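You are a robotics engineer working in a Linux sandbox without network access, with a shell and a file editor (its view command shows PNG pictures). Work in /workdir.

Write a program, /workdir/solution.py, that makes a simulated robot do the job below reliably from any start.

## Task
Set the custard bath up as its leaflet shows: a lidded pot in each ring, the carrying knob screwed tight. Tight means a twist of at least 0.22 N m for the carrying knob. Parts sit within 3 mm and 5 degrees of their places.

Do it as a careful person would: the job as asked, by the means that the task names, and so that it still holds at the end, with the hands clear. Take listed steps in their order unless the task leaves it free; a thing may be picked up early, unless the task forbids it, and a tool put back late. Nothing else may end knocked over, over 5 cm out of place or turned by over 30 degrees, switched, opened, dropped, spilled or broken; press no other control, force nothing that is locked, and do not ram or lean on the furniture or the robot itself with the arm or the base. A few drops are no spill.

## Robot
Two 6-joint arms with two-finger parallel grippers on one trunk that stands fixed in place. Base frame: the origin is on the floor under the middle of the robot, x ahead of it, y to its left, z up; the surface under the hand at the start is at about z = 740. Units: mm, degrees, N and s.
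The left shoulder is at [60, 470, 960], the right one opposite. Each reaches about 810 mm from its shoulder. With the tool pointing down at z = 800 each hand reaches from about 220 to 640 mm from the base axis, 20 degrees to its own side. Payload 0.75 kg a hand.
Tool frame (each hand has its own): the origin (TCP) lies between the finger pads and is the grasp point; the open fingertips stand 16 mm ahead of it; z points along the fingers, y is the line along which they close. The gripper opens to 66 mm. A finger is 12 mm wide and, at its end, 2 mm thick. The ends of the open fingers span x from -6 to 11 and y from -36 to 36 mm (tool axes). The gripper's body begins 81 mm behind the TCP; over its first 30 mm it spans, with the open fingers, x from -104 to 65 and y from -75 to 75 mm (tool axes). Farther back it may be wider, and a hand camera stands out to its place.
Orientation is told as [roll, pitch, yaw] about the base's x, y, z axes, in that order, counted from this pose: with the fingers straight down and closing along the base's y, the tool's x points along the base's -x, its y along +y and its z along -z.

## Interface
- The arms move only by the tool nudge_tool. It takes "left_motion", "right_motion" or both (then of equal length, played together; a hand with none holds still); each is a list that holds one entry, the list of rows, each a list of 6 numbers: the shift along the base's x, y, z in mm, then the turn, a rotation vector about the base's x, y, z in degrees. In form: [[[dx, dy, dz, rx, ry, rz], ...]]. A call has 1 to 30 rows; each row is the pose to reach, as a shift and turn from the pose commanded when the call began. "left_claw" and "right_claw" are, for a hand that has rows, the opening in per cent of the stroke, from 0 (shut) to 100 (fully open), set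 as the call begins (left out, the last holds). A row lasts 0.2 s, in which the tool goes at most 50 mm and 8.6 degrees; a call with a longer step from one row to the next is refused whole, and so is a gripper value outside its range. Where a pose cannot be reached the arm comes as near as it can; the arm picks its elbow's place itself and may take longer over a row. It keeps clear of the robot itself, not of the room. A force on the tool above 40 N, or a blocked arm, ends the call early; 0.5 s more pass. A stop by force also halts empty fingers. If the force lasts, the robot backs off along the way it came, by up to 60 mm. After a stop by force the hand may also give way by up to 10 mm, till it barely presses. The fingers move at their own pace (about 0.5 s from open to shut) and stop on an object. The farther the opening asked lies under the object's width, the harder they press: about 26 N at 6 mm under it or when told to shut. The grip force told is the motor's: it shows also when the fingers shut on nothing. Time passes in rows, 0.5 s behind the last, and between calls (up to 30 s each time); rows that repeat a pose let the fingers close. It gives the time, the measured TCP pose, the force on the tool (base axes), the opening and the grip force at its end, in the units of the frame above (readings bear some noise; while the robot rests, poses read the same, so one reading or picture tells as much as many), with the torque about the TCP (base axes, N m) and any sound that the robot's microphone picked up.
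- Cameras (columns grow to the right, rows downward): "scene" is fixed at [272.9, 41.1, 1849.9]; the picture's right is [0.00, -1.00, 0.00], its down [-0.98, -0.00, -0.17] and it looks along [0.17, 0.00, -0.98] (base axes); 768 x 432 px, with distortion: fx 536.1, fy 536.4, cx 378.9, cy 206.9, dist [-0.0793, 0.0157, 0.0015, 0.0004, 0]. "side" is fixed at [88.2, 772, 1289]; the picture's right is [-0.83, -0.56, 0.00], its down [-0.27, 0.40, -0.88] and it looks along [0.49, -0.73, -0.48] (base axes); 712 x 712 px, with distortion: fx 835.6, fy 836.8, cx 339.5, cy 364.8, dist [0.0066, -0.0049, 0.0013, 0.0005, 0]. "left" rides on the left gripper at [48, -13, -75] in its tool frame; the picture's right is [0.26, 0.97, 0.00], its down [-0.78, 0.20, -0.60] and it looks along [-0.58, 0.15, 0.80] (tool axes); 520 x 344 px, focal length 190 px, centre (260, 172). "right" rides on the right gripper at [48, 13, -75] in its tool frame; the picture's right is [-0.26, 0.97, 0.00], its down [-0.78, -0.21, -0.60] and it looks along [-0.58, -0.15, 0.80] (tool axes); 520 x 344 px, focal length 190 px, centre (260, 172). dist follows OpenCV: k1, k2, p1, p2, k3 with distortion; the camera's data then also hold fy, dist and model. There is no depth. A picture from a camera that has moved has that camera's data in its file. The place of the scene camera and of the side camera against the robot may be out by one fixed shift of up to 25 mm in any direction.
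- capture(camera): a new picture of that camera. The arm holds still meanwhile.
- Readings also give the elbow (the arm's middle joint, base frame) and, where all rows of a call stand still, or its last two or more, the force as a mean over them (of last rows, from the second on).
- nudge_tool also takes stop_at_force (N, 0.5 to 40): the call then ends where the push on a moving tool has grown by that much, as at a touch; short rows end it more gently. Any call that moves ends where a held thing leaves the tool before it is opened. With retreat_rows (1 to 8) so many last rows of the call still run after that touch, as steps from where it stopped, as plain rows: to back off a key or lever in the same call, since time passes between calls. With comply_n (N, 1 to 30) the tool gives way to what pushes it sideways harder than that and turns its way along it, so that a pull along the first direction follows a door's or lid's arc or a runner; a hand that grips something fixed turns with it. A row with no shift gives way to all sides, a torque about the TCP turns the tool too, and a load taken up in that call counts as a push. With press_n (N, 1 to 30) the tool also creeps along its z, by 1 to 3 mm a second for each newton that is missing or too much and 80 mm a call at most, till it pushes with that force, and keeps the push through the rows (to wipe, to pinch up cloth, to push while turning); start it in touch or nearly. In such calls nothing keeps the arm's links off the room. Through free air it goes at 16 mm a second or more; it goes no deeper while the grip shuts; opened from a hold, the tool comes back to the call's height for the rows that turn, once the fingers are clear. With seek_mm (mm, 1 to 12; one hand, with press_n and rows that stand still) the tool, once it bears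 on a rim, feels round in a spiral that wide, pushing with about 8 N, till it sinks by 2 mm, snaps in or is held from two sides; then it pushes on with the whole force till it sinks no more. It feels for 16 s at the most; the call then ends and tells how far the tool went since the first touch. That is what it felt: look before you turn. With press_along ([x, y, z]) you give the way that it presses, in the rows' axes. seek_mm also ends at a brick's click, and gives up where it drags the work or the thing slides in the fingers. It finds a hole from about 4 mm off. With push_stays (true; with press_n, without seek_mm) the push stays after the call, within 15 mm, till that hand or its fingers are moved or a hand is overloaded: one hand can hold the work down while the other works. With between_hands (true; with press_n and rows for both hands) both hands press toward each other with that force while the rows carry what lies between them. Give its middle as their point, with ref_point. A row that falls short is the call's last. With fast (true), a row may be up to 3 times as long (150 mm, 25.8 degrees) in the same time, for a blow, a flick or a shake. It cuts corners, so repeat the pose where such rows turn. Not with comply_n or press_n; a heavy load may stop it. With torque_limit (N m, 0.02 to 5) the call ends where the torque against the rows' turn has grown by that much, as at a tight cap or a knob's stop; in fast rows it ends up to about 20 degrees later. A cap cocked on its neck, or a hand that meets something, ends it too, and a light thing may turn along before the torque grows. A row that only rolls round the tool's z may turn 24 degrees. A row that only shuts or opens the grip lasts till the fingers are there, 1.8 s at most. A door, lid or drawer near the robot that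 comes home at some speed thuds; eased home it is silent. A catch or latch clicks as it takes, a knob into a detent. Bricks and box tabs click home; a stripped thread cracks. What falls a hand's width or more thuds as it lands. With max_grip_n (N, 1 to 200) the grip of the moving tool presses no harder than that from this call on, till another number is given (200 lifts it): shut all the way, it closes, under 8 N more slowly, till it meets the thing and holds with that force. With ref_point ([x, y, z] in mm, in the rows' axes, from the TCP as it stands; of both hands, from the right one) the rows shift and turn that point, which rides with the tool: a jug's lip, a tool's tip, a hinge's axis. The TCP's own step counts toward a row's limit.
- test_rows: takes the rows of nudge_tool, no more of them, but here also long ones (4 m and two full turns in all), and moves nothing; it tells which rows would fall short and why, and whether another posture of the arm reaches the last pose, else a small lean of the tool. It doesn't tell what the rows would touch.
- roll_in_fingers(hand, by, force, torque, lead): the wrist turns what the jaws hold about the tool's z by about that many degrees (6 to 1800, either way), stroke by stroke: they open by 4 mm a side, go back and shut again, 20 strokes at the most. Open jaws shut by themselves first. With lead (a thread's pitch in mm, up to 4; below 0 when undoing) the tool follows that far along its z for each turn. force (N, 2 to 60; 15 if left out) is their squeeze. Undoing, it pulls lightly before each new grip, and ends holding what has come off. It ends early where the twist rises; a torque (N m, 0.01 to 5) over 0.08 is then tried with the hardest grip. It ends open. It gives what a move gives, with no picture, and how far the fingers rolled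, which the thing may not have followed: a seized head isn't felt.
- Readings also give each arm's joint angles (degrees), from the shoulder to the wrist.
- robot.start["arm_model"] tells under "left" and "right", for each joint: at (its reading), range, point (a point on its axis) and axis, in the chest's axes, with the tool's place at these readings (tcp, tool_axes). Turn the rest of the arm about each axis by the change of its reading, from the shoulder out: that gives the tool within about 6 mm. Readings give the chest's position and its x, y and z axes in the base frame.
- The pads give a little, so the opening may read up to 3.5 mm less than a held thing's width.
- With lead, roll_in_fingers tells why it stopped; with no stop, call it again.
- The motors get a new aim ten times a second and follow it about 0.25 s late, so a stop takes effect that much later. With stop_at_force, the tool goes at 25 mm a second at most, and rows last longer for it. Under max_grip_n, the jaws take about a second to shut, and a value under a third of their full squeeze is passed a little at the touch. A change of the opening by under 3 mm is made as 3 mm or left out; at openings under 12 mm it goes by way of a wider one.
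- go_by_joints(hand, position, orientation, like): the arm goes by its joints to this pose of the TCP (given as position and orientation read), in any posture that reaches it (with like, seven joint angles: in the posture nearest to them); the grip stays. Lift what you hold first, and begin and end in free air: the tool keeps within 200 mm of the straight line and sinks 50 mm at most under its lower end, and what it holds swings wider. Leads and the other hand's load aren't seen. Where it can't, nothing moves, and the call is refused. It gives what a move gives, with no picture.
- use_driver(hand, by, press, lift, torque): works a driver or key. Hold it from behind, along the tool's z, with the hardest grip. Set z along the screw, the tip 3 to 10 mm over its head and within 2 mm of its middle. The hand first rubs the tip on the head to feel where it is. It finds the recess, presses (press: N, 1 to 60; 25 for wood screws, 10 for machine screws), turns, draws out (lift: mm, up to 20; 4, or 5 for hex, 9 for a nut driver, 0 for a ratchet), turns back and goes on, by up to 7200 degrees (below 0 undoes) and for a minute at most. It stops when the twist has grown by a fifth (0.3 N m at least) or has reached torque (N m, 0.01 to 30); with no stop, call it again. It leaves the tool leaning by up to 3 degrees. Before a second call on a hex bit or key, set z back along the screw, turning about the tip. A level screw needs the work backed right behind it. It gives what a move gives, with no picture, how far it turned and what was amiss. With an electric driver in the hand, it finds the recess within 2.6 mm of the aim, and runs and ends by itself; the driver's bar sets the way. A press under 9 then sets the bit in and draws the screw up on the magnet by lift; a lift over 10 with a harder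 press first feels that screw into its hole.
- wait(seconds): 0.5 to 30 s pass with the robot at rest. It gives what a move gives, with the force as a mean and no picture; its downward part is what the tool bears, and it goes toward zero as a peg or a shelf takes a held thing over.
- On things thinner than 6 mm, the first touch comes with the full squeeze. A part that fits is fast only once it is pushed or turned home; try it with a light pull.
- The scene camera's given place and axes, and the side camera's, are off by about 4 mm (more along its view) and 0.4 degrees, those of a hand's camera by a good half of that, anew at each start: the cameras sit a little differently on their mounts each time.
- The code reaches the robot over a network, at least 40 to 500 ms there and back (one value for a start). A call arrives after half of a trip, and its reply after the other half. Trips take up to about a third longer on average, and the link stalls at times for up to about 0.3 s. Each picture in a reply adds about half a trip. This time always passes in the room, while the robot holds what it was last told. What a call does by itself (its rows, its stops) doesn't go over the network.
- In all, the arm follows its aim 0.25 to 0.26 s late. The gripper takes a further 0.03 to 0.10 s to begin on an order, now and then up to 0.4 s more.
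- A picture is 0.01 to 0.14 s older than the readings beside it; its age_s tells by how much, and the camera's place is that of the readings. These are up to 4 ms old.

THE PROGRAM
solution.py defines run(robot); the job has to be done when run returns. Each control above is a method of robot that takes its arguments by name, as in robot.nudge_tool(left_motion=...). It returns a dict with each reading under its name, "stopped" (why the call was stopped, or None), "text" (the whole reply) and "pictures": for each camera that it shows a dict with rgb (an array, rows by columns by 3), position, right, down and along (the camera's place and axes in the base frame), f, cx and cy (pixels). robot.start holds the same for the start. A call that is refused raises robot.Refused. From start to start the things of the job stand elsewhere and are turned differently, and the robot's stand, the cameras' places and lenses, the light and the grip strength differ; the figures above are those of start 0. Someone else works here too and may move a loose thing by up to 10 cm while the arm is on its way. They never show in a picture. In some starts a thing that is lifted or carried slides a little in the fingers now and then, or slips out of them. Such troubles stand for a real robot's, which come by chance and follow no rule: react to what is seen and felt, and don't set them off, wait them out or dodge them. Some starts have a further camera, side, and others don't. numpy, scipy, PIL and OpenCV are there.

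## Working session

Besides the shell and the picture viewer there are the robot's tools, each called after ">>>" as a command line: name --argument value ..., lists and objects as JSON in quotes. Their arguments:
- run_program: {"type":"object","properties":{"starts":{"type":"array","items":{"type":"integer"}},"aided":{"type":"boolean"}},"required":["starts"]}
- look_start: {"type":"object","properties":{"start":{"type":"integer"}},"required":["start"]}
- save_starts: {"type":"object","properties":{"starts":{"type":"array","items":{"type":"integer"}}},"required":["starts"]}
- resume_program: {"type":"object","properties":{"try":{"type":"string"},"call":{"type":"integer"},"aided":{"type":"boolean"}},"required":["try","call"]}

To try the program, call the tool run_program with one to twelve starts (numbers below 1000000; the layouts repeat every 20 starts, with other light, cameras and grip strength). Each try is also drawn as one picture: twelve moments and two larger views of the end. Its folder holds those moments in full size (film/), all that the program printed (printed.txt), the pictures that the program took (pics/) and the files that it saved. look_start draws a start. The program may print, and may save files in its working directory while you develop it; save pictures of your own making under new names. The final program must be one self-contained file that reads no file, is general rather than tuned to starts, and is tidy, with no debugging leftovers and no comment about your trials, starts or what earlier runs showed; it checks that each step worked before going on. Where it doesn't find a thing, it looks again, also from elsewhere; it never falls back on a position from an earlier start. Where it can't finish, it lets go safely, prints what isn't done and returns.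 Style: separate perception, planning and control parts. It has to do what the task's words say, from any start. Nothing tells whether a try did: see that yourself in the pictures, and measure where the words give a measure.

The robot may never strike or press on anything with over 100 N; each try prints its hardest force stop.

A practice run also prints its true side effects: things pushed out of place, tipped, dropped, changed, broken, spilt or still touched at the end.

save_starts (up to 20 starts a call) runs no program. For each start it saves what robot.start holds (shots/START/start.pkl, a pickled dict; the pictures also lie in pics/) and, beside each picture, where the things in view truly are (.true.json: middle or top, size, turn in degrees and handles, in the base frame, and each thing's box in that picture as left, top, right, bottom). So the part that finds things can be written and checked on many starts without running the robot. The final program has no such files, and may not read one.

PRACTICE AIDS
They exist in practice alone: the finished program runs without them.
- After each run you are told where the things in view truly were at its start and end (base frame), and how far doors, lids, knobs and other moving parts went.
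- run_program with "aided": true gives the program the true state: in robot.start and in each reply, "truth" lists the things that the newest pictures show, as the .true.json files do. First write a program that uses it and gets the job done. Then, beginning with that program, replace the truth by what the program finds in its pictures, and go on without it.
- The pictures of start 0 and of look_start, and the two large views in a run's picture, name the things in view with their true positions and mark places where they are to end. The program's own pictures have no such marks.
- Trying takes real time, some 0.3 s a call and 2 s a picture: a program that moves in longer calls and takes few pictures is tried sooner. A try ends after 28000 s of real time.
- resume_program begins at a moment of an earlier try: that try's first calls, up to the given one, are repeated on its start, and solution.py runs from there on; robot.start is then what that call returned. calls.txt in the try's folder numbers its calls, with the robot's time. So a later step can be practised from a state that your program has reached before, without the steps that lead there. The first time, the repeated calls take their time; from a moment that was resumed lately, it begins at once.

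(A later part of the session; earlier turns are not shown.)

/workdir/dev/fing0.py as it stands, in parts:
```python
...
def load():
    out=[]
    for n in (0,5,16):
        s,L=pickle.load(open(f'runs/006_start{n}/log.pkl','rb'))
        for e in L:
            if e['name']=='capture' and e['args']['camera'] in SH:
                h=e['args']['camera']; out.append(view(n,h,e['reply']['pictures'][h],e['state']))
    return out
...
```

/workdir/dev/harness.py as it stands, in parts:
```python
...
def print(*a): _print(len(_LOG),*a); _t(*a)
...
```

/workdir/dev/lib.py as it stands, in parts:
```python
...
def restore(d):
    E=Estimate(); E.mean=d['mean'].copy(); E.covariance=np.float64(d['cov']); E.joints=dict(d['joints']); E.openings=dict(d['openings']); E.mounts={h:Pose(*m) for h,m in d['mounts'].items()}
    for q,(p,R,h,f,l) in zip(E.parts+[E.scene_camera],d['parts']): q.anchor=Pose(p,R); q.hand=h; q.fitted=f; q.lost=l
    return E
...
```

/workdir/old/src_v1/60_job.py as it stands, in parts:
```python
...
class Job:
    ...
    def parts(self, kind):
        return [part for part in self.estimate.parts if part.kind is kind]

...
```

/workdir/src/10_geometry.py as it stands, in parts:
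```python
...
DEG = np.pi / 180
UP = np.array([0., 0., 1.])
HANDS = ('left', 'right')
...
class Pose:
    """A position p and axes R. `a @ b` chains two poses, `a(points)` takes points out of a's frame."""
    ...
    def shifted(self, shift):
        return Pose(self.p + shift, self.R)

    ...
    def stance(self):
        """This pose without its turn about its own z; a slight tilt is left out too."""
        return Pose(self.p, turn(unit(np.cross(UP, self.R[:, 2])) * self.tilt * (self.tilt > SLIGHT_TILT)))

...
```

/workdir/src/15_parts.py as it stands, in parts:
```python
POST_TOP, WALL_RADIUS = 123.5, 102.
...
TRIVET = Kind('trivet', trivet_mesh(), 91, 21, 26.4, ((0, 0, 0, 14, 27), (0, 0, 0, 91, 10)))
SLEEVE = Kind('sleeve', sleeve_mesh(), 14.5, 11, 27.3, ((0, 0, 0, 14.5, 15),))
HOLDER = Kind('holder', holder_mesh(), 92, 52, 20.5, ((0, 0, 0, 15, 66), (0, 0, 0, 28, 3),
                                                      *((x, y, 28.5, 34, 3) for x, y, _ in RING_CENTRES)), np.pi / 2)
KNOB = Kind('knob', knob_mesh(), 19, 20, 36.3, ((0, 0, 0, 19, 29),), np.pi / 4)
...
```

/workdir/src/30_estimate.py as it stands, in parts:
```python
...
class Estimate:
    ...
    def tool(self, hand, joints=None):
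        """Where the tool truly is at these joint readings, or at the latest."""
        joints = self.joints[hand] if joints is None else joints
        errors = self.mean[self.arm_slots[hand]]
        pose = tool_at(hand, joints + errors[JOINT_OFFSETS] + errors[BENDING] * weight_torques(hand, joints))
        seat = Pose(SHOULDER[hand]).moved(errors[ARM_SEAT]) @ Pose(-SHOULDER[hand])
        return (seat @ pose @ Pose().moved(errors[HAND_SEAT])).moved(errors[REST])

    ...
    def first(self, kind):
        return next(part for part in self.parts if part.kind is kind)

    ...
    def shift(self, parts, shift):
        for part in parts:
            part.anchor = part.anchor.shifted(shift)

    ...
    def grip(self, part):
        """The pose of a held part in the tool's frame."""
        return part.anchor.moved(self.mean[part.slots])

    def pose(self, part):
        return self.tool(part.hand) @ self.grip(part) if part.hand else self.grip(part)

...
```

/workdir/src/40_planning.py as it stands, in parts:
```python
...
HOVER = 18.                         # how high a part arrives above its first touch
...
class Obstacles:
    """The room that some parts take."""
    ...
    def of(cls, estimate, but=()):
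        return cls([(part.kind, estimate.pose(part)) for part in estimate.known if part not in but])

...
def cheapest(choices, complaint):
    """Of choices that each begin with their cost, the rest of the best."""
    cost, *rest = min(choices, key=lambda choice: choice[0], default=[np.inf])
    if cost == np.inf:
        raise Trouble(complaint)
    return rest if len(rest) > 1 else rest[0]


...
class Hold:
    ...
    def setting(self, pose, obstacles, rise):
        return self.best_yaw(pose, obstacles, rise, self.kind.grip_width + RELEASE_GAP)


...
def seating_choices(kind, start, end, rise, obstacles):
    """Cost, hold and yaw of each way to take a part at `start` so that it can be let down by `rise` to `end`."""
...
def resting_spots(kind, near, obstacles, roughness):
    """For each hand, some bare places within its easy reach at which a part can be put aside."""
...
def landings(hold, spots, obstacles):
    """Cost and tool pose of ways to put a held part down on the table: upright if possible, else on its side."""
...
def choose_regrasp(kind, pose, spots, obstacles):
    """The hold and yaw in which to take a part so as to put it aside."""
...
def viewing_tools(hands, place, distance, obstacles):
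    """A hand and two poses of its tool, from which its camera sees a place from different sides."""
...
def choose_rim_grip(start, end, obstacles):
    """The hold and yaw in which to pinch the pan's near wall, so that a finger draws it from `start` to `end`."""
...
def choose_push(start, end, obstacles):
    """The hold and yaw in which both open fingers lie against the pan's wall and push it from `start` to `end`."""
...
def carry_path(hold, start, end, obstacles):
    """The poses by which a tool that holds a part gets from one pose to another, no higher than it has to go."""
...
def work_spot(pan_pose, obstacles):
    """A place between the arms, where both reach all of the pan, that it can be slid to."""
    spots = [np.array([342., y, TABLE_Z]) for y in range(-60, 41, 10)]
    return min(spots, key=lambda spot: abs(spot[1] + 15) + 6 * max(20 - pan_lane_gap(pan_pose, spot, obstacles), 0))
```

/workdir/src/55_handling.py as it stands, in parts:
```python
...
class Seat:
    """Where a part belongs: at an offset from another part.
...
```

```bash
cd /workdir && cat src/60_job.py; cat dev/harness.py dev/build.py
```

```text
# ======================================================================================================
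# The job
# ======================================================================================================

POST_SEATS = {TRIVET: 5., SLEEVE: 32., HOLDER: 47.}     # heights above the pan's foot
KNOB_STARTED, KNOB_HOME = 120., 113.
POT_SEAT, LID_SEAT = -32.4, 52.3                        # heights above the holder's foot and the pot's
FIRM_TWIST, LEAST_TWIST = .42, .33                      # N m as read, which includes the wrist's own friction
STROKE_END = 150 * DEG
ATTEMPTS = 6


class Job:
    """The steps of the leaflet. Each one can be begun again after trouble."""

    def __init__(self, robot):
        self.refusal = robot.Refused
        self.estimate = Estimate()
        self.eyes = Eyes(robot, self.estimate)
        self.handler = Handler(Rig(robot, self.estimate), self.eyes)
        self.pan, self.holder, self.knob = map(self.estimate.first, (PAN, HOLDER, KNOB))
        self.pan_home, self.pots, self.lids = None, [], {}

    def steps(self):
        yield 'get the arms ready', self.prepare
        yield 'find the pan', self.sight_pan
        yield 'draw the pan within reach', self.draw_pan_near
        for kind, height in POST_SEATS.items():
            yield f'put the {kind.name} on the post', partial(self.fit, kind, self.post_seat(height))
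        yield 'start the knob on its thread', self.start_knob
        yield 'screw the knob tight', self.tighten_knob
        for number in range(4):
            yield f'set pot {number + 1} in its ring', self.fit_pot
        for number in range(4):
            yield f'put the lid on pot {number + 1}', partial(self.fit_lid, number)
        yield 'look the bath over', self.inspect
        yield 'slide the pan back to where it stood', self.push_pan_back
        yield 'take the hands clear', self.handler.park

    def attempt(self, step):
        unseen = []
        for left in reversed(range(ATTEMPTS)):
            try:
                self.free_hands()
                return step()
            except (Trouble, self.refusal) as trouble:
                if not left:
                    raise
                print(f'{trouble}; trying again')
                if isinstance(trouble, Unseen) and trouble.part is not self.pan and not trouble.part.hand:
                    if trouble.part in unseen:
                        self.estimate.note_fall(trouble.part)
                    unseen.append(trouble.part)

    def free_hands(self):
        """Puts a held part aside, or else straight down."""
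        for part in self.estimate.parts:
            arm = self.handler.arms.get(part.hand)
            if arm:
                with suppress(Trouble):
                    self.handler.put_aside(arm, part)
            if part.hand:
                arm.line(arm.tool.shifted(UP * (TABLE_Z - arm.tool.p[2])), 5, free=False, stop_at_force=10)
                self.handler.leave(arm, part)

    # -- finding the parts

    def prepare(self):
        for hand, arm in self.handler.arms.items():
            arm.start_at(rest_joints(hand))
            if not self.eyes.calibrate(hand):
                arm.roll(60 * DEG, WIDEST_ROLL)
                self.eyes.calibrate(hand)

    def sight_pan(self):
        """Views the whole pan from both hands, which also shows how far their readings are out."""
        self.survey(PAN)
        for hand in HANDS:
            views = self.handler.viewpoints(self.estimate.pose(self.pan)(UP * 40), 160, [hand])
            if not any([self.eyes.look(hand, [self.pan])[0] for _ in views]):
                raise Unseen(self.pan)
        self.pan_home = self.estimate.pose(self.pan).p

    def loose(self, kind):
        return [part for part in self.estimate.known if part.kind is kind and not part.fitted]

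    def survey(self, kind):
        """Finds what has moved or fallen, and gives the loose parts of a kind."""
        def missing():
            return PAN if self.pan.lost else None if self.loose(kind) else kind

        self.handler.park()
        self.eyes.view_scene()
        for part in self.estimate.parts:
            if part.fallen or (part.lost and part.kind is missing() and part is not self.pan):
                self.find_fallen(part)
        for hand, arm in self.handler.arms.items():
            for posture in search_postures(hand):
                if missing():
                    self.handler.travel(arm, posture)
                    self.eyes.search_below(hand)
        if missing():
            raise Trouble(f'the {missing().name} is nowhere to be seen')
        return self.loose(kind)

    def find_fallen(self, part):
        kind, obstacles = part.kind, Obstacles.of(self.estimate)
        for lead in self.eyes.leads(part):
            beneath = obstacles.lift_needed(np.array([(*lead[:2], TABLE_Z)]), kind.radius, 0)
            levels = TABLE_Z + np.arange(4, np.clip(beneath, 0, 80) + 12, 16)
            with suppress(Trouble):
                viewpoints = self.handler.viewpoints(np.r_[lead[:2], levels.mean() + 20], 75 + kind.radius)
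                hands, views = zip(*[(hand, self.eyes.close_view(hand)) for hand in viewpoints])
                self.eyes.make_out(part, hands[-1], views, lead, levels)
            if not part.lost:
                return
        part.fallen = False

    # -- the pan

    def draw_pan_near(self):
        self.survey(PAN)
        pose = self.estimate.pose(self.pan)
        spot = work_spot(pose, Obstacles.of(self.estimate, self.estimate.bath))
        if norm(spot - pose.p) < 40:
            return
        hold, yaw = choose_rim_grip(pose.p, spot, Obstacles.of(self.estimate, [self.pan]))
        arm = self.handler.approach(self.pan, hold, yaw, approach_opening(PAN))
        self.handler.pinch(arm, PAN)
        try:
            self.handler.slide_pan(arm, spot)
        finally:
            arm.slacken()
            arm.set_fingers(PAN.grip_width + RELEASE_GAP)
        self.handler.leave_pan(arm)

    def push_pan_back(self):
        self.survey(PAN)
        place = self.estimate.pose(self.pan).p
        if norm(self.pan_home - place) < 35:
            return
        hold, yaw = choose_push(place, self.pan_home, Obstacles.of(self.estimate, [self.pan]))
        arm = self.handler.approach(self.pan, hold, yaw, FULL_OPENING, stand_off=12)
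        arm.line(arm.tool.shifted(12 * heading(yaw)), 3, free=False)
        try:
            self.handler.slide_pan(arm, self.pan_home)
        finally:
            arm.line(arm.tool.shifted(-15 * heading(yaw)), free=False)
        self.handler.leave_pan(arm)

    # -- parts that are set in place

    def nearest(self, kind, seat):
        return min(self.survey(kind), key=lambda part: norm(self.handler.offset(part, seat)))

    def fetch(self, part, seat):
        """Brings a part above its seat; first puts it aside if no hold will do for that. Gives the arm and part."""
        handler, estimate, kind = self.handler, self.estimate, part.kind
        for _ in range(4):
            pose, obstacles = estimate.pose(part), Obstacles.of(estimate, [part])
            choices = seating_choices(kind, pose, seat.pose(estimate), seat.depth + HOVER, obstacles)
            if choices:
                arm = handler.take(part, *cheapest(choices, ''))
                handler.bring(arm, part, seat)
                return arm, part
            arm = handler.take(part, *choose_regrasp(kind, pose, handler.resting_spots(part), obstacles))
            handler.put_aside(arm, part)
            self.draw_pan_near()
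            part = self.nearest(kind, seat) if part.lost else part
        raise Trouble(f'no hand can bring the {kind.name} to its place')

    def post_seat(self, height):
        return Seat(self.pan, UP * height, POST_TOP - height, slack=6)

    def sits(self, part, seat):
        offset, tilt = self.handler.offset(part, seat), self.estimate.pose(part).tilt
        return (not part.lost and abs(offset[2]) < seat.play and norm(offset[:2]) < seat.slack
                and tilt < (8 if seat.base is self.pan else 4) * DEG)

    def fit(self, kind, seat):
        """Sets the nearest loose part of a kind into a seat, and checks how it sits."""
        handler, estimate, part = self.handler, self.estimate, self.nearest(kind, seat)
        if not self.sits(part, seat):
            arm, part = self.fetch(part, seat)
            handler.lower(arm, part, seat)
            handler.leave(arm, part)
        if not self.sits(part, seat):
            raise Trouble(f'the {kind.name} does not sit right')
        aside = handler.offset(part, seat) * (1, 1, 0) * (seat.base is not self.pan)
        pose = Pose(seat.pose(estimate).p + aside, turn_z(estimate.pose(part).yaw))
        estimate.put(part, pose, doubt(.4, .6, .4, 1), estimate.following(self.pan, pose.p))
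        part.fitted = True
        return part

    def fit_pot(self):
        holder, pots = self.estimate.pose(self.holder), [self.estimate.pose(pot).p for pot in self.pots]
        free = [ring for ring in RING_CENTRES if all(norm((holder(ring) - pot)[:2]) > POT.radius for pot in pots)]
        ring = max(free, key=lambda ring: norm(holder(ring) - SHOULDER['right']))
        self.pots.append(self.fit(POT, Seat(self.holder, ring + UP * POT_SEAT, 3 - POT_SEAT, slack=2.6)))

    def fit_lid(self, number):
        self.lids[number] = self.fit(LID, Seat(self.pots[number], UP * LID_SEAT, 6, slack=3))

    def inspect(self):
        """Looks from above whether every lid is still on its pot, and puts back those that aren't."""
        groups = [[lid] for lid in self.lids.values()]
        self.estimate.loosen(self.estimate.bath, doubt(1.5, 0, 0, 1))
        seen = [self.eyes.look(hand, *groups)
                for hand in self.handler.viewpoints(self.estimate.pose(self.pan)(UP * 80), 130)]
        for (number, lid), there in zip(list(self.lids.items()), np.any(seen, axis=0)):
            if not there:
                self.estimate.note_fall(lid)
                self.fit_lid(number)

    # -- the knob

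    def start_knob(self):
        """Sets the knob on the stud, gives it a first turn and tries with a light pull whether the thread has it."""
        handler, seat = self.handler, replace(self.post_seat(KNOB_STARTED), play=2)
        arm, knob = self.fetch(self.nearest(KNOB, seat), seat)
        arm.roll(-STROKE_END - arm.joints[5], 16 * DEG)
        handler.lower(arm, knob, seat)
        cocked = arm.roll(2 * STROKE_END, 12 * DEG, torque_limit=.2)
        before = arm.tool
        arm.line(before.shifted(UP * 6), free=False)
        loose = arm.tool.p[2] > before.p[2] + 3.5
        arm.line(before, free=False)
        if cocked or loose:
            arm.roll(-STROKE_END - arm.joints[5], 8 * DEG, torque_limit=.3)
            handler.rise(arm, 20)
            raise Trouble('the thread did not take the knob')
        handler.release(arm, knob)
        knob.fitted = True

    def tighten_knob(self):
        handler, estimate, knob, seat = self.handler, self.estimate, self.knob, self.post_seat(KNOB_HOME)
        arm = min(handler.arms.values(), key=lambda arm: norm(arm.tool.p - estimate.pose(knob).p))
        hold = rolling_hold(arm.hand)
        for _ in range(14):
            arm.roll(-STROKE_END - arm.joints[5], WIDEST_ROLL)
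            estimate.loosen(estimate.bath, doubt(1, 0, 0, 1.5))
            handler.expect(arm, estimate.bath)
            place = seat.pose(estimate).p + UP * np.clip(handler.offset(knob, seat)[2], 0, KNOB_STARTED - KNOB_HOME)
            handler.reach(arm, hold.tool(Pose(place), (arm.tool @ hold.grip).yaw), KNOB.name)
            handler.grasp(arm, knob, KNOB)
            twist = self.snug(arm) if arm.roll(2 * STROKE_END, 8 * DEG, torque_limit=.15) else 0
            handler.release(arm, knob)
            if twist > LEAST_TWIST:
                estimate.loosen(estimate.bath, doubt(1, 0, 0, 6))
                handler.expect(arm, estimate.bath)
                if handler.offset(knob, seat)[2] > seat.play:
                    raise Trouble('the knob binds before it is home')
                return
        raise Trouble('the knob does not come tight')

    def snug(self, arm):
        """Turns the seated knob on by degrees, bearing down so that the pan stays put. Gives the twist reached."""
        arm.line(arm.tool.shifted(UP * -6), free=False)
        twists = [0]
        while max(twists) < FIRM_TWIST and len(twists) < 22:
            arm.roll(DEG, .4 * DEG)
            twists.append(arm.twist)
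        return max(twists)


def run(robot):
    job = Job(robot)
    steps = list(job.steps())
    try:
        while steps:
            job.attempt(steps[0][1])
            steps.pop(0)
    except (Trouble, robot.Refused) as trouble:
        print(f'Giving up: {trouble}. Not done: {"; ".join(name for name, _ in steps)}.')
        with suppress(Trouble, robot.Refused):
            job.free_hands()
            job.handler.park()
import pickle as _pickle, traceback as _tb, time as _time
_LOG=[]; _print=print; _JOB=[]; _TRACE=[]
np.set_printoptions(precision=1,suppress=True,linewidth=200)
def print(*a): _print(len(_LOG),*a); _t(*a)
def _clock(): return round(next((e['reply']['clock'] for e in _LOG[::-1] if 'clock' in e['reply']),0))
def _t(*a): _TRACE.append(' '.join(map(str,(len(_LOG),)+a)))
def _dump(E): return dict(mean=E.mean.copy(),cov=np.float32(E.covariance) if _dump.small else E.covariance.copy(),joints=dict(E.joints),openings=dict(E.openings),mounts={h:(m.p,m.R) for h,m in E.mounts.items()},parts=[(p.anchor.p,p.anchor.R,p.hand,p.fitted,p.lost) for p in E.parts+[E.scene_camera]])
_dump.small=True
def _state():
    J=_JOB[0]; P=J.estimate.parts
    return dict(est=dict(_dump(J.estimate),cov=J.estimate.covariance.copy()),arms={h:(a.aim.p,a.aim.R,a.sag.copy(),a.friction.copy()) for h,a in J.handler.arms.items()},home=J.pan_home,lids={k:P.index(v) for k,v in J.lids.items()},pots=[P.index(p) for p in J.pots])
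def _load(J,S):
    E=J.estimate; d=S['est']; E.mean=d['mean']; E.covariance=np.float64(d['cov']); E.mounts={h:Pose(*m) for h,m in d['mounts'].items()}
    for q,(p,R,h,f,l) in zip(E.parts+[E.scene_camera],d['parts']): q.anchor=Pose(p,R); q.hand=h; q.fitted=f; q.lost=l
    for h,(p,R,s,f) in S['arms'].items(): a=J.handler.arms[h]; a.aim=Pose(p,R); a.sag=s; a.friction=f
    J.pan_home=S['home']; J.lids={k:E.parts[v] for k,v in S['lids'].items()}; J.pots=[E.parts[k] for k in S['pots']]
_init=Job.__init__
def _i(self,robot):
    _init(self,robot); _JOB.append(self)
    if '_STATE' in globals(): _load(self,_STATE)
Job.__init__=_i
_steps=Job.steps; _MARKS=[]
def _s(self):
    for n,(name,f) in enumerate(_steps(self)):
        if n<globals().get('_STATE',{}).get('step',0) or n>globals().get('_LAST',99): continue
        def g(n=n,name=name,f=f):
            _MARKS.append(dict(_state(),step=n,call=len(_LOG))); _t('STEP',n,name,'t',_clock()); return f()
        yield name,g
Job.steps=_s
class _Rec:
    def __init__(s,r): s._r=r; s.start=r.start; s.Refused=r.Refused
    def __getattr__(s,name):
        def f(**k):
            r=getattr(s._r,name)(**k)
            _LOG.append(dict(name=name,args=k,reply=r))
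            x=[l for l in r['text'].split('\n') if l and not l.startswith(('left_','right_','chest','clock','taken','stops so')) and 'joints allow' not in l]
            if x or r['stopped']: print('   !',str(x or r['stopped'])[:160])
            return r
        return f
_follow=Arm.follow
def _f(self,path,**k):
    q0=self.joints; n=len(_LOG); sag=self.sag.copy(); fr=self.friction.copy()
    try: return _follow(self,path,**k)
    finally:
        if len(_LOG)>n: _LOG[-1]['move']=dict(hand=self.hand,start=q0,path=np.array(path),end=self.joints,sag=sag,friction=fr,free=k.get('free',True),held=[p.kind.name for p in self.estimate.parts if p.hand==self.hand])
Arm.follow=_f
_observe=Estimate.observe
def _o(self,hand,pic,parts):
    b=_dump(self); f=_observe(self,hand,pic,parts)
    _LOG[-1].setdefault('obs',[]).append(dict(before=b,after=self.mean.copy(),found={self.parts.index(p):bool(v) for p,v in f.items()})); return f
Estimate.observe=_o
def _wrap(cls,name,after):
    old=getattr(cls,name)
    def new(self,*a,**k):
        r=old(self,*a,**k); after(self,r,*a,**k); return r
    setattr(cls,name,new)
def _off(H,part,seat): return f'{part.kind.name} off {H.offset(part,seat)} tilt {H.estimate.pose(part).tilt/DEG:.1f}'
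_wrap(Estimate,'seek',lambda s,r,hand,pic,parts,*a: _t('  seek',parts[0].kind.name,r))
_wrap(Eyes,'_place',lambda s,r,part,pose,f: _t('  placed',part.kind.name,s.estimate.parts.index(part),pose.p,round(pose.yaw/DEG)))
_wrap(Handler,'approach',lambda s,r,part,hold,yaw,*a,**k: _t('  at',part.kind.name,hold.hand,'lean',round(np.arccos(-r.tool.R[2,2])/DEG),'az',round(yaw/DEG),'q',r.joints/DEG,s.estimate.pose(part).p))
_wrap(Handler,'pinch',lambda s,r,arm,kind: _t('  pinch',kind.name,arm.opening))
_wrap(Handler,'_line_up',lambda s,r,arm,part,seat,yaw: _t('  lined',_off(s,part,seat)))
_wrap(Handler,'_sink',lambda s,r,arm,part,seat,yaw: (_t if r else print)('  sunk',r,_off(s,part,seat)))
_wrap(Job,'sits',lambda s,r,part,seat: norm(s.handler.offset(part,seat))<60 and _t('  set',_off(s.handler,part,seat)))
_wrap(Handler,'put_aside',lambda s,r,arm,part: _t('  aside',part.kind.name,s.estimate.pose(part).p,round(s.estimate.pose(part).tilt/DEG),'lost'*part.lost))
_wrap(Eyes,'leads',lambda s,r,part: _t('  leads',*r))
_settle=settle; _BEST=[]
def settle(*a): r=_settle(*a); _BEST.append(r); return r
def _mo(s,r,part,hand,views,lead,levels):
    b=best_first(_BEST); print('  made out' if not part.lost else '  NOT made out',part.kind.name,*([b[0].pose(part.kind.mesh.middle),'tilt',round(b[0].pose.tilt/DEG),'score %.2f'%b[0].score] if b else [])); _BEST.clear()
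    _LOG[-1]['make_out']=dict(part=s.estimate.parts.index(part),cams=[(v.camera.p,v.camera.R) for v in views],lead=lead,levels=levels,est=_dump(s.estimate))
    if not part.lost: _LOG[-1]['obs'].append(dict(before=_dump(s.estimate),after=s.estimate.mean.copy(),found={s.estimate.parts.index(part):True}))
_wrap(Eyes,'make_out',_mo)
_wrap(Job,'snug',lambda s,r,arm: print('  twist',round(r,3)))
_run=run
def run(robot):
    t=_time.time()
    try: _run(_Rec(robot))
    except Exception: print(_tb.format_exc()[-700:])
    finally:
        print('pics',sum(e['name']=='capture' for e in _LOG),'clock',_clock(),'real s',round(_time.time()-t),'cpu',round(_time.process_time()))
        _MARKS.append(dict(_state(),step=99,call=len(_LOG)))
        _pickle.dump((robot.start,_LOG),open('log.pkl','wb')); _pickle.dump(_MARKS,open('marks.pkl','wb')); open('trace.txt','w').write('\n'.join(_TRACE)+'\n')
"""build.py final | dev [last=N] [extra.py ...] | resume RUN:STEP [last=N] [extra.py ...]"""
import sys,glob,base64,zlib
src='\n\n\n'.join(open(f).read().strip('\n') for f in sorted(glob.glob('/workdir/src/*.py')))+'\n'
extra=sys.argv[2:]
if sys.argv[1]=='resume':
    import pickle
    run,_,step=extra.pop(0).partition(':'); d=glob.glob(f'/workdir/runs/{run}')[0]
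    S=next(m for m in pickle.load(open(d+'/marks.pkl','rb')) if m['step']==int(step))
    total=sum(l[:1].isdigit() or l.lstrip()[:1].isdigit() for l in open(d+'/calls.txt')); last=pickle.load(open(d+'/marks.pkl','rb'))[-1]['call']
    print('resume at call',S['call'],'of',last,'; calls.txt lines',total)
    src+='\nimport base64,zlib,pickle\n_STATE=pickle.loads(zlib.decompress(base64.b64decode(%r)))\n'%base64.b64encode(zlib.compress(pickle.dumps(S)))
if extra and extra[0].startswith('last='): src+='\n_LAST=%s\n'%extra.pop(0)[5:]
if sys.argv[1]!='final':
    src+=''.join('\n\n'+open(f).read() for f in extra+['/workdir/dev/harness.py'])
compile(src,'s','exec'); open('/workdir/solution.py','w').write(src); print(src.count('\n'),'lines')
```

```bash
cd /workdir && cat dev/lib.py; ls dev; cat dev/t.py | head -60
```

```text
"""loads src/*.py as one module plus dev helpers"""
import glob,sys,types,pickle
def source(upto='99'): return '\n\n\n'.join(open(f).read().strip('\n') for f in sorted(glob.glob('/workdir/src/*.py')) if f.split('/')[-1][:2]<=upto)+'\n'
for _f in sorted(glob.glob('/workdir/src/*.py')): exec(compile(open(_f).read(),_f,'exec'),globals())
np.set_printoptions(precision=2,suppress=True,linewidth=200)
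def read_pose(h,r): return Pose(r[h+'_position'],Rotation.from_euler('xyz',r[h+'_orientation'],degrees=True).as_matrix()@FINGERS_DOWN)
def overlay(E,h,pic,found=None,s=2,cam=None):
    im=cv2.resize(pic.rgb.astype(np.uint8),None,fx=s,fy=s,interpolation=cv2.INTER_CUBIC)[...,::-1].copy()
    cs,_=cv2.findContours(cv2.resize(pic.clear,None,fx=s,fy=s,interpolation=cv2.INTER_NEAREST),cv2.RETR_LIST,cv2.CHAIN_APPROX_SIMPLE); cv2.drawContours(im,cs,-1,(255,128,0),1)
    cam=cam or E.camera(h)
    for p in E.known:
        rel=cam.inverse@E.pose(p)
        if rel.p[2]<10: continue
        P,T,sh=edge_samples(pic,p.kind.mesh,rel,E.bodies(cam,[p]))
        f=(found or {}).get(p); c=(0,255,0) if f else (255,255,0) if f is None else (0,0,255)
        for u in pic.project(rel(P)): cv2.circle(im,tuple(((u+.5)*s-.5).round().astype(int)),1 if s>2 else 0,c,-1 if s>2 else 2)
    return im
NAMES={'water bath pan':PAN,'perforated steel trivet':TRIVET,'spacer sleeve':SLEEVE,'four-ring pot holder':HOLDER,'carrying knob':KNOB,'custard pot':POT,'pot lid':LID}
KINDS={k.name:k for k in STOCK}
def restore(d):
    E=Estimate(); E.mean=d['mean'].copy(); E.covariance=np.float64(d['cov']); E.joints=dict(d['joints']); E.openings=dict(d['openings']); E.mounts={h:Pose(*m) for h,m in d['mounts'].items()}
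    for q,(p,R,h,f,l) in zip(E.parts+[E.scene_camera],d['parts']): q.anchor=Pose(p,R); q.hand=h; q.fitted=f; q.lost=l
    return E
def runlog(n):
    f=sorted(glob.glob(f'/workdir/runs/{n if "_" in n else n+"*"}/log.pkl'))[-1]; return pickle.load(open(f,'rb'))
a.png
b.png
base.py
build.py
c.png
cache
calls.py
cams.pkl
col.py
crop.py
crops.py
ctl.py
dims.py
edit.py
fing.pkl
fing0.py
fing1.py
fing2.py
fitkin.py
geo.pkl
geo.py
geo2.py
geo3.py
gr.py
harness.py
jit.py
kin.py
lib.py
mont.py
mount.py
ov.py
ov0.png
ov1.png
overview.py
ovs.png
ovside.py
reg.py
sink.py
stair.py
t.py
t1.py
t2.py
t3.py
tw.py
x_ctl.py
x_knob.py
x_pots.py
zoom.py
from lib import *
M=pickle.load(open('/workdir/runs/017_start2/marks.pkl','rb'))[-1]; E=restore(M['est']); pan=E.parts[0]
O=Obstacles.of(E,[pan]); a=E.pose(pan).p; b=M['homes'][0]; yaw=bearing(b-a)
for hand in HANDS:
  for lean in (5,15,25):
    h=Hold.leaning(hand, PAN, lean*DEG, True, PAD + PAN.radius * tool_axes(0, lean*DEG, True)[0])
    for p in (a-12*heading(yaw),b):
        t=h.tool(p,yaw); body=t(body_outline(hand))
        print(hand,lean,t.p,joints_for(hand,t)/DEG,round(posture_cost(hand,t),1),np.array([O.gap(body),Obstacles([(PAN,Pose(p))]).gap(body),room_gap(body),O.gap(t(finger_outline(66))+UP*6)]))
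```

```bash
cd /workdir/dev && cat > t4.py <<'EOF'
from lib import *
import time
for run in ('017_start2','017_start6','017_start9'):
    MS=pickle.load(open(f'/workdir/runs/{run}/marks.pkl','rb'))
    M=MS[-1]; E=restore(M['est']); pan=E.parts[0]
    O=Obstacles.of(E,[pan]); a=E.pose(pan).p; b=M['homes'][0]
    t=time.time()
    try: h,y=choose_push(a,b,O); print('push',h.hand,y/DEG,h.tool(Pose(a),y).p,np.arccos(-h.tool(Pose(a),y).R[2,2])/DEG)
    except Trouble as e: print(e)
    h,T=viewing_tools(HANDS,a+UP*80,130,Obstacles.of(E)); print('inspect',h,[x.p for x in T],time.time()-t)
    for m in MS:
        E=restore(m['est']); pan=E.parts[0]
        if pan.lost: continue
        if m['step']==2:
            E.shift([pan],b-E.pose(pan).p)
            for hand in HANDS: h,T=viewing_tools([hand],E.pose(pan)(UP*40),160,Obstacles.of(E)); print('sight',h,[x.p for x in T])
            print(choose_rim_grip(b,work_spot(E.pose(pan),Obstacles.of(E,[pan])),Obstacles.of(E,[pan]))[0].hand)
            E=restore(m['est']); pan=E.parts[0]
            for kind,hh in ((TRIVET,5),(SLEEVE,32),(HOLDER,47),(KNOB,120)):
                p=E.first(kind); t=time.time(); seat=Seat(pan,UP*hh,POST_TOP-hh,6); O=Obstacles.of(E,[p])
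                c=seating_choices(kind,E.pose(p),seat.pose(E),seat.depth+HOVER,O)
                if c:
                    hold,yaw=cheapest(c,''); y2=hold.setting(seat.pose(E),O,seat.depth+HOVER)[1]
                    path=carry_path(hold,hold.tool(E.pose(p).stance(),yaw).shifted(UP*16),hold.tool(Pose(seat.pose(E).p+UP*(seat.depth+HOVER)),y2),O)
                    print(kind.name,hold.hand,round(np.arccos(-hold.grip.R[2,2])/DEG),len(path),max(x.p[2] for x in path),round(time.time()-t,1))
                else:
                    spots=resting_spots(kind,E.pose(p).p,O,lambda *a:0); hold,yaw=choose_regrasp(kind,E.pose(p),spots,O)
                    print(kind.name,'regrasp',hold.hand,round(np.arccos(-hold.grip.R[2,2])/DEG),cheapest(landings(hold,spots,O),'').p,round(time.time()-t,1))
EOF
python t4.py
```

```text
push right -3.145597310558443 [229.77 -17.17 781.36] 10.000000000000012
inspect right [array([320.69, -18.03, 948.47]), array([294.9 , -11.12, 941.32])] 0.10839962959289551
sight left [array([477.06,   1.53, 923.56]), array([538.84,  81.99, 890.51])]
sight right [array([503.17, -95.93, 923.56]), array([426.66,  -4.09, 890.51])]
right
trivet left 20 33 909.9567645053246 1.2
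sleeve left 20 29 902.0088853652786 0.7
holder right 5 36 942.7528108592971 0.7
knob regrasp right 20 [ 344.52 -256.21  767.43] 0.4
push right 4.052834444900354 [229.64 -40.75 781.29] 10.000000000000012
inspect right [array([354.1 , -47.16, 948.41]), array([327.76, -78.15, 941.25])] 0.10841083526611328
sight left [array([479.11,  16.98, 923.56]), array([540.89,  97.45, 890.51])]
sight right [array([505.22, -80.47, 923.56]), array([424.75, -18.69, 890.51])]
right
trivet left 20 39 909.9551255549413 1.2
sleeve left 25 51 899.412867695953 0.7
holder right 5 35 942.7511719089139 0.7
knob regrasp right 20 [ 340.24 -260.09  769.48] 0.4
push right -5.065403296495251 [224.05  -6.23 780.94] 14.999999999999995
inspect right [array([344.9 , -33.47, 948.48]), array([311.44, -56.59, 941.32])] 0.11224365234375
sight left [array([479.18,  11.45, 908.99]), array([561.62,  79.99, 890.51])]
sight right [array([525.95, -97.93, 923.56]), array([449.43,  -6.09, 890.51])]
right
trivet left 20 48 909.9783262835538 1.2
sleeve left 30 29 898.8413817605176 0.7
holder right 10 36 942.9313674365683 0.7
knob regrasp right 30 [ 371.23 -253.01  766.29] 0.4
```

```bash
cd /workdir && python dev/build.py dev
```

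```text
2236 lines
```

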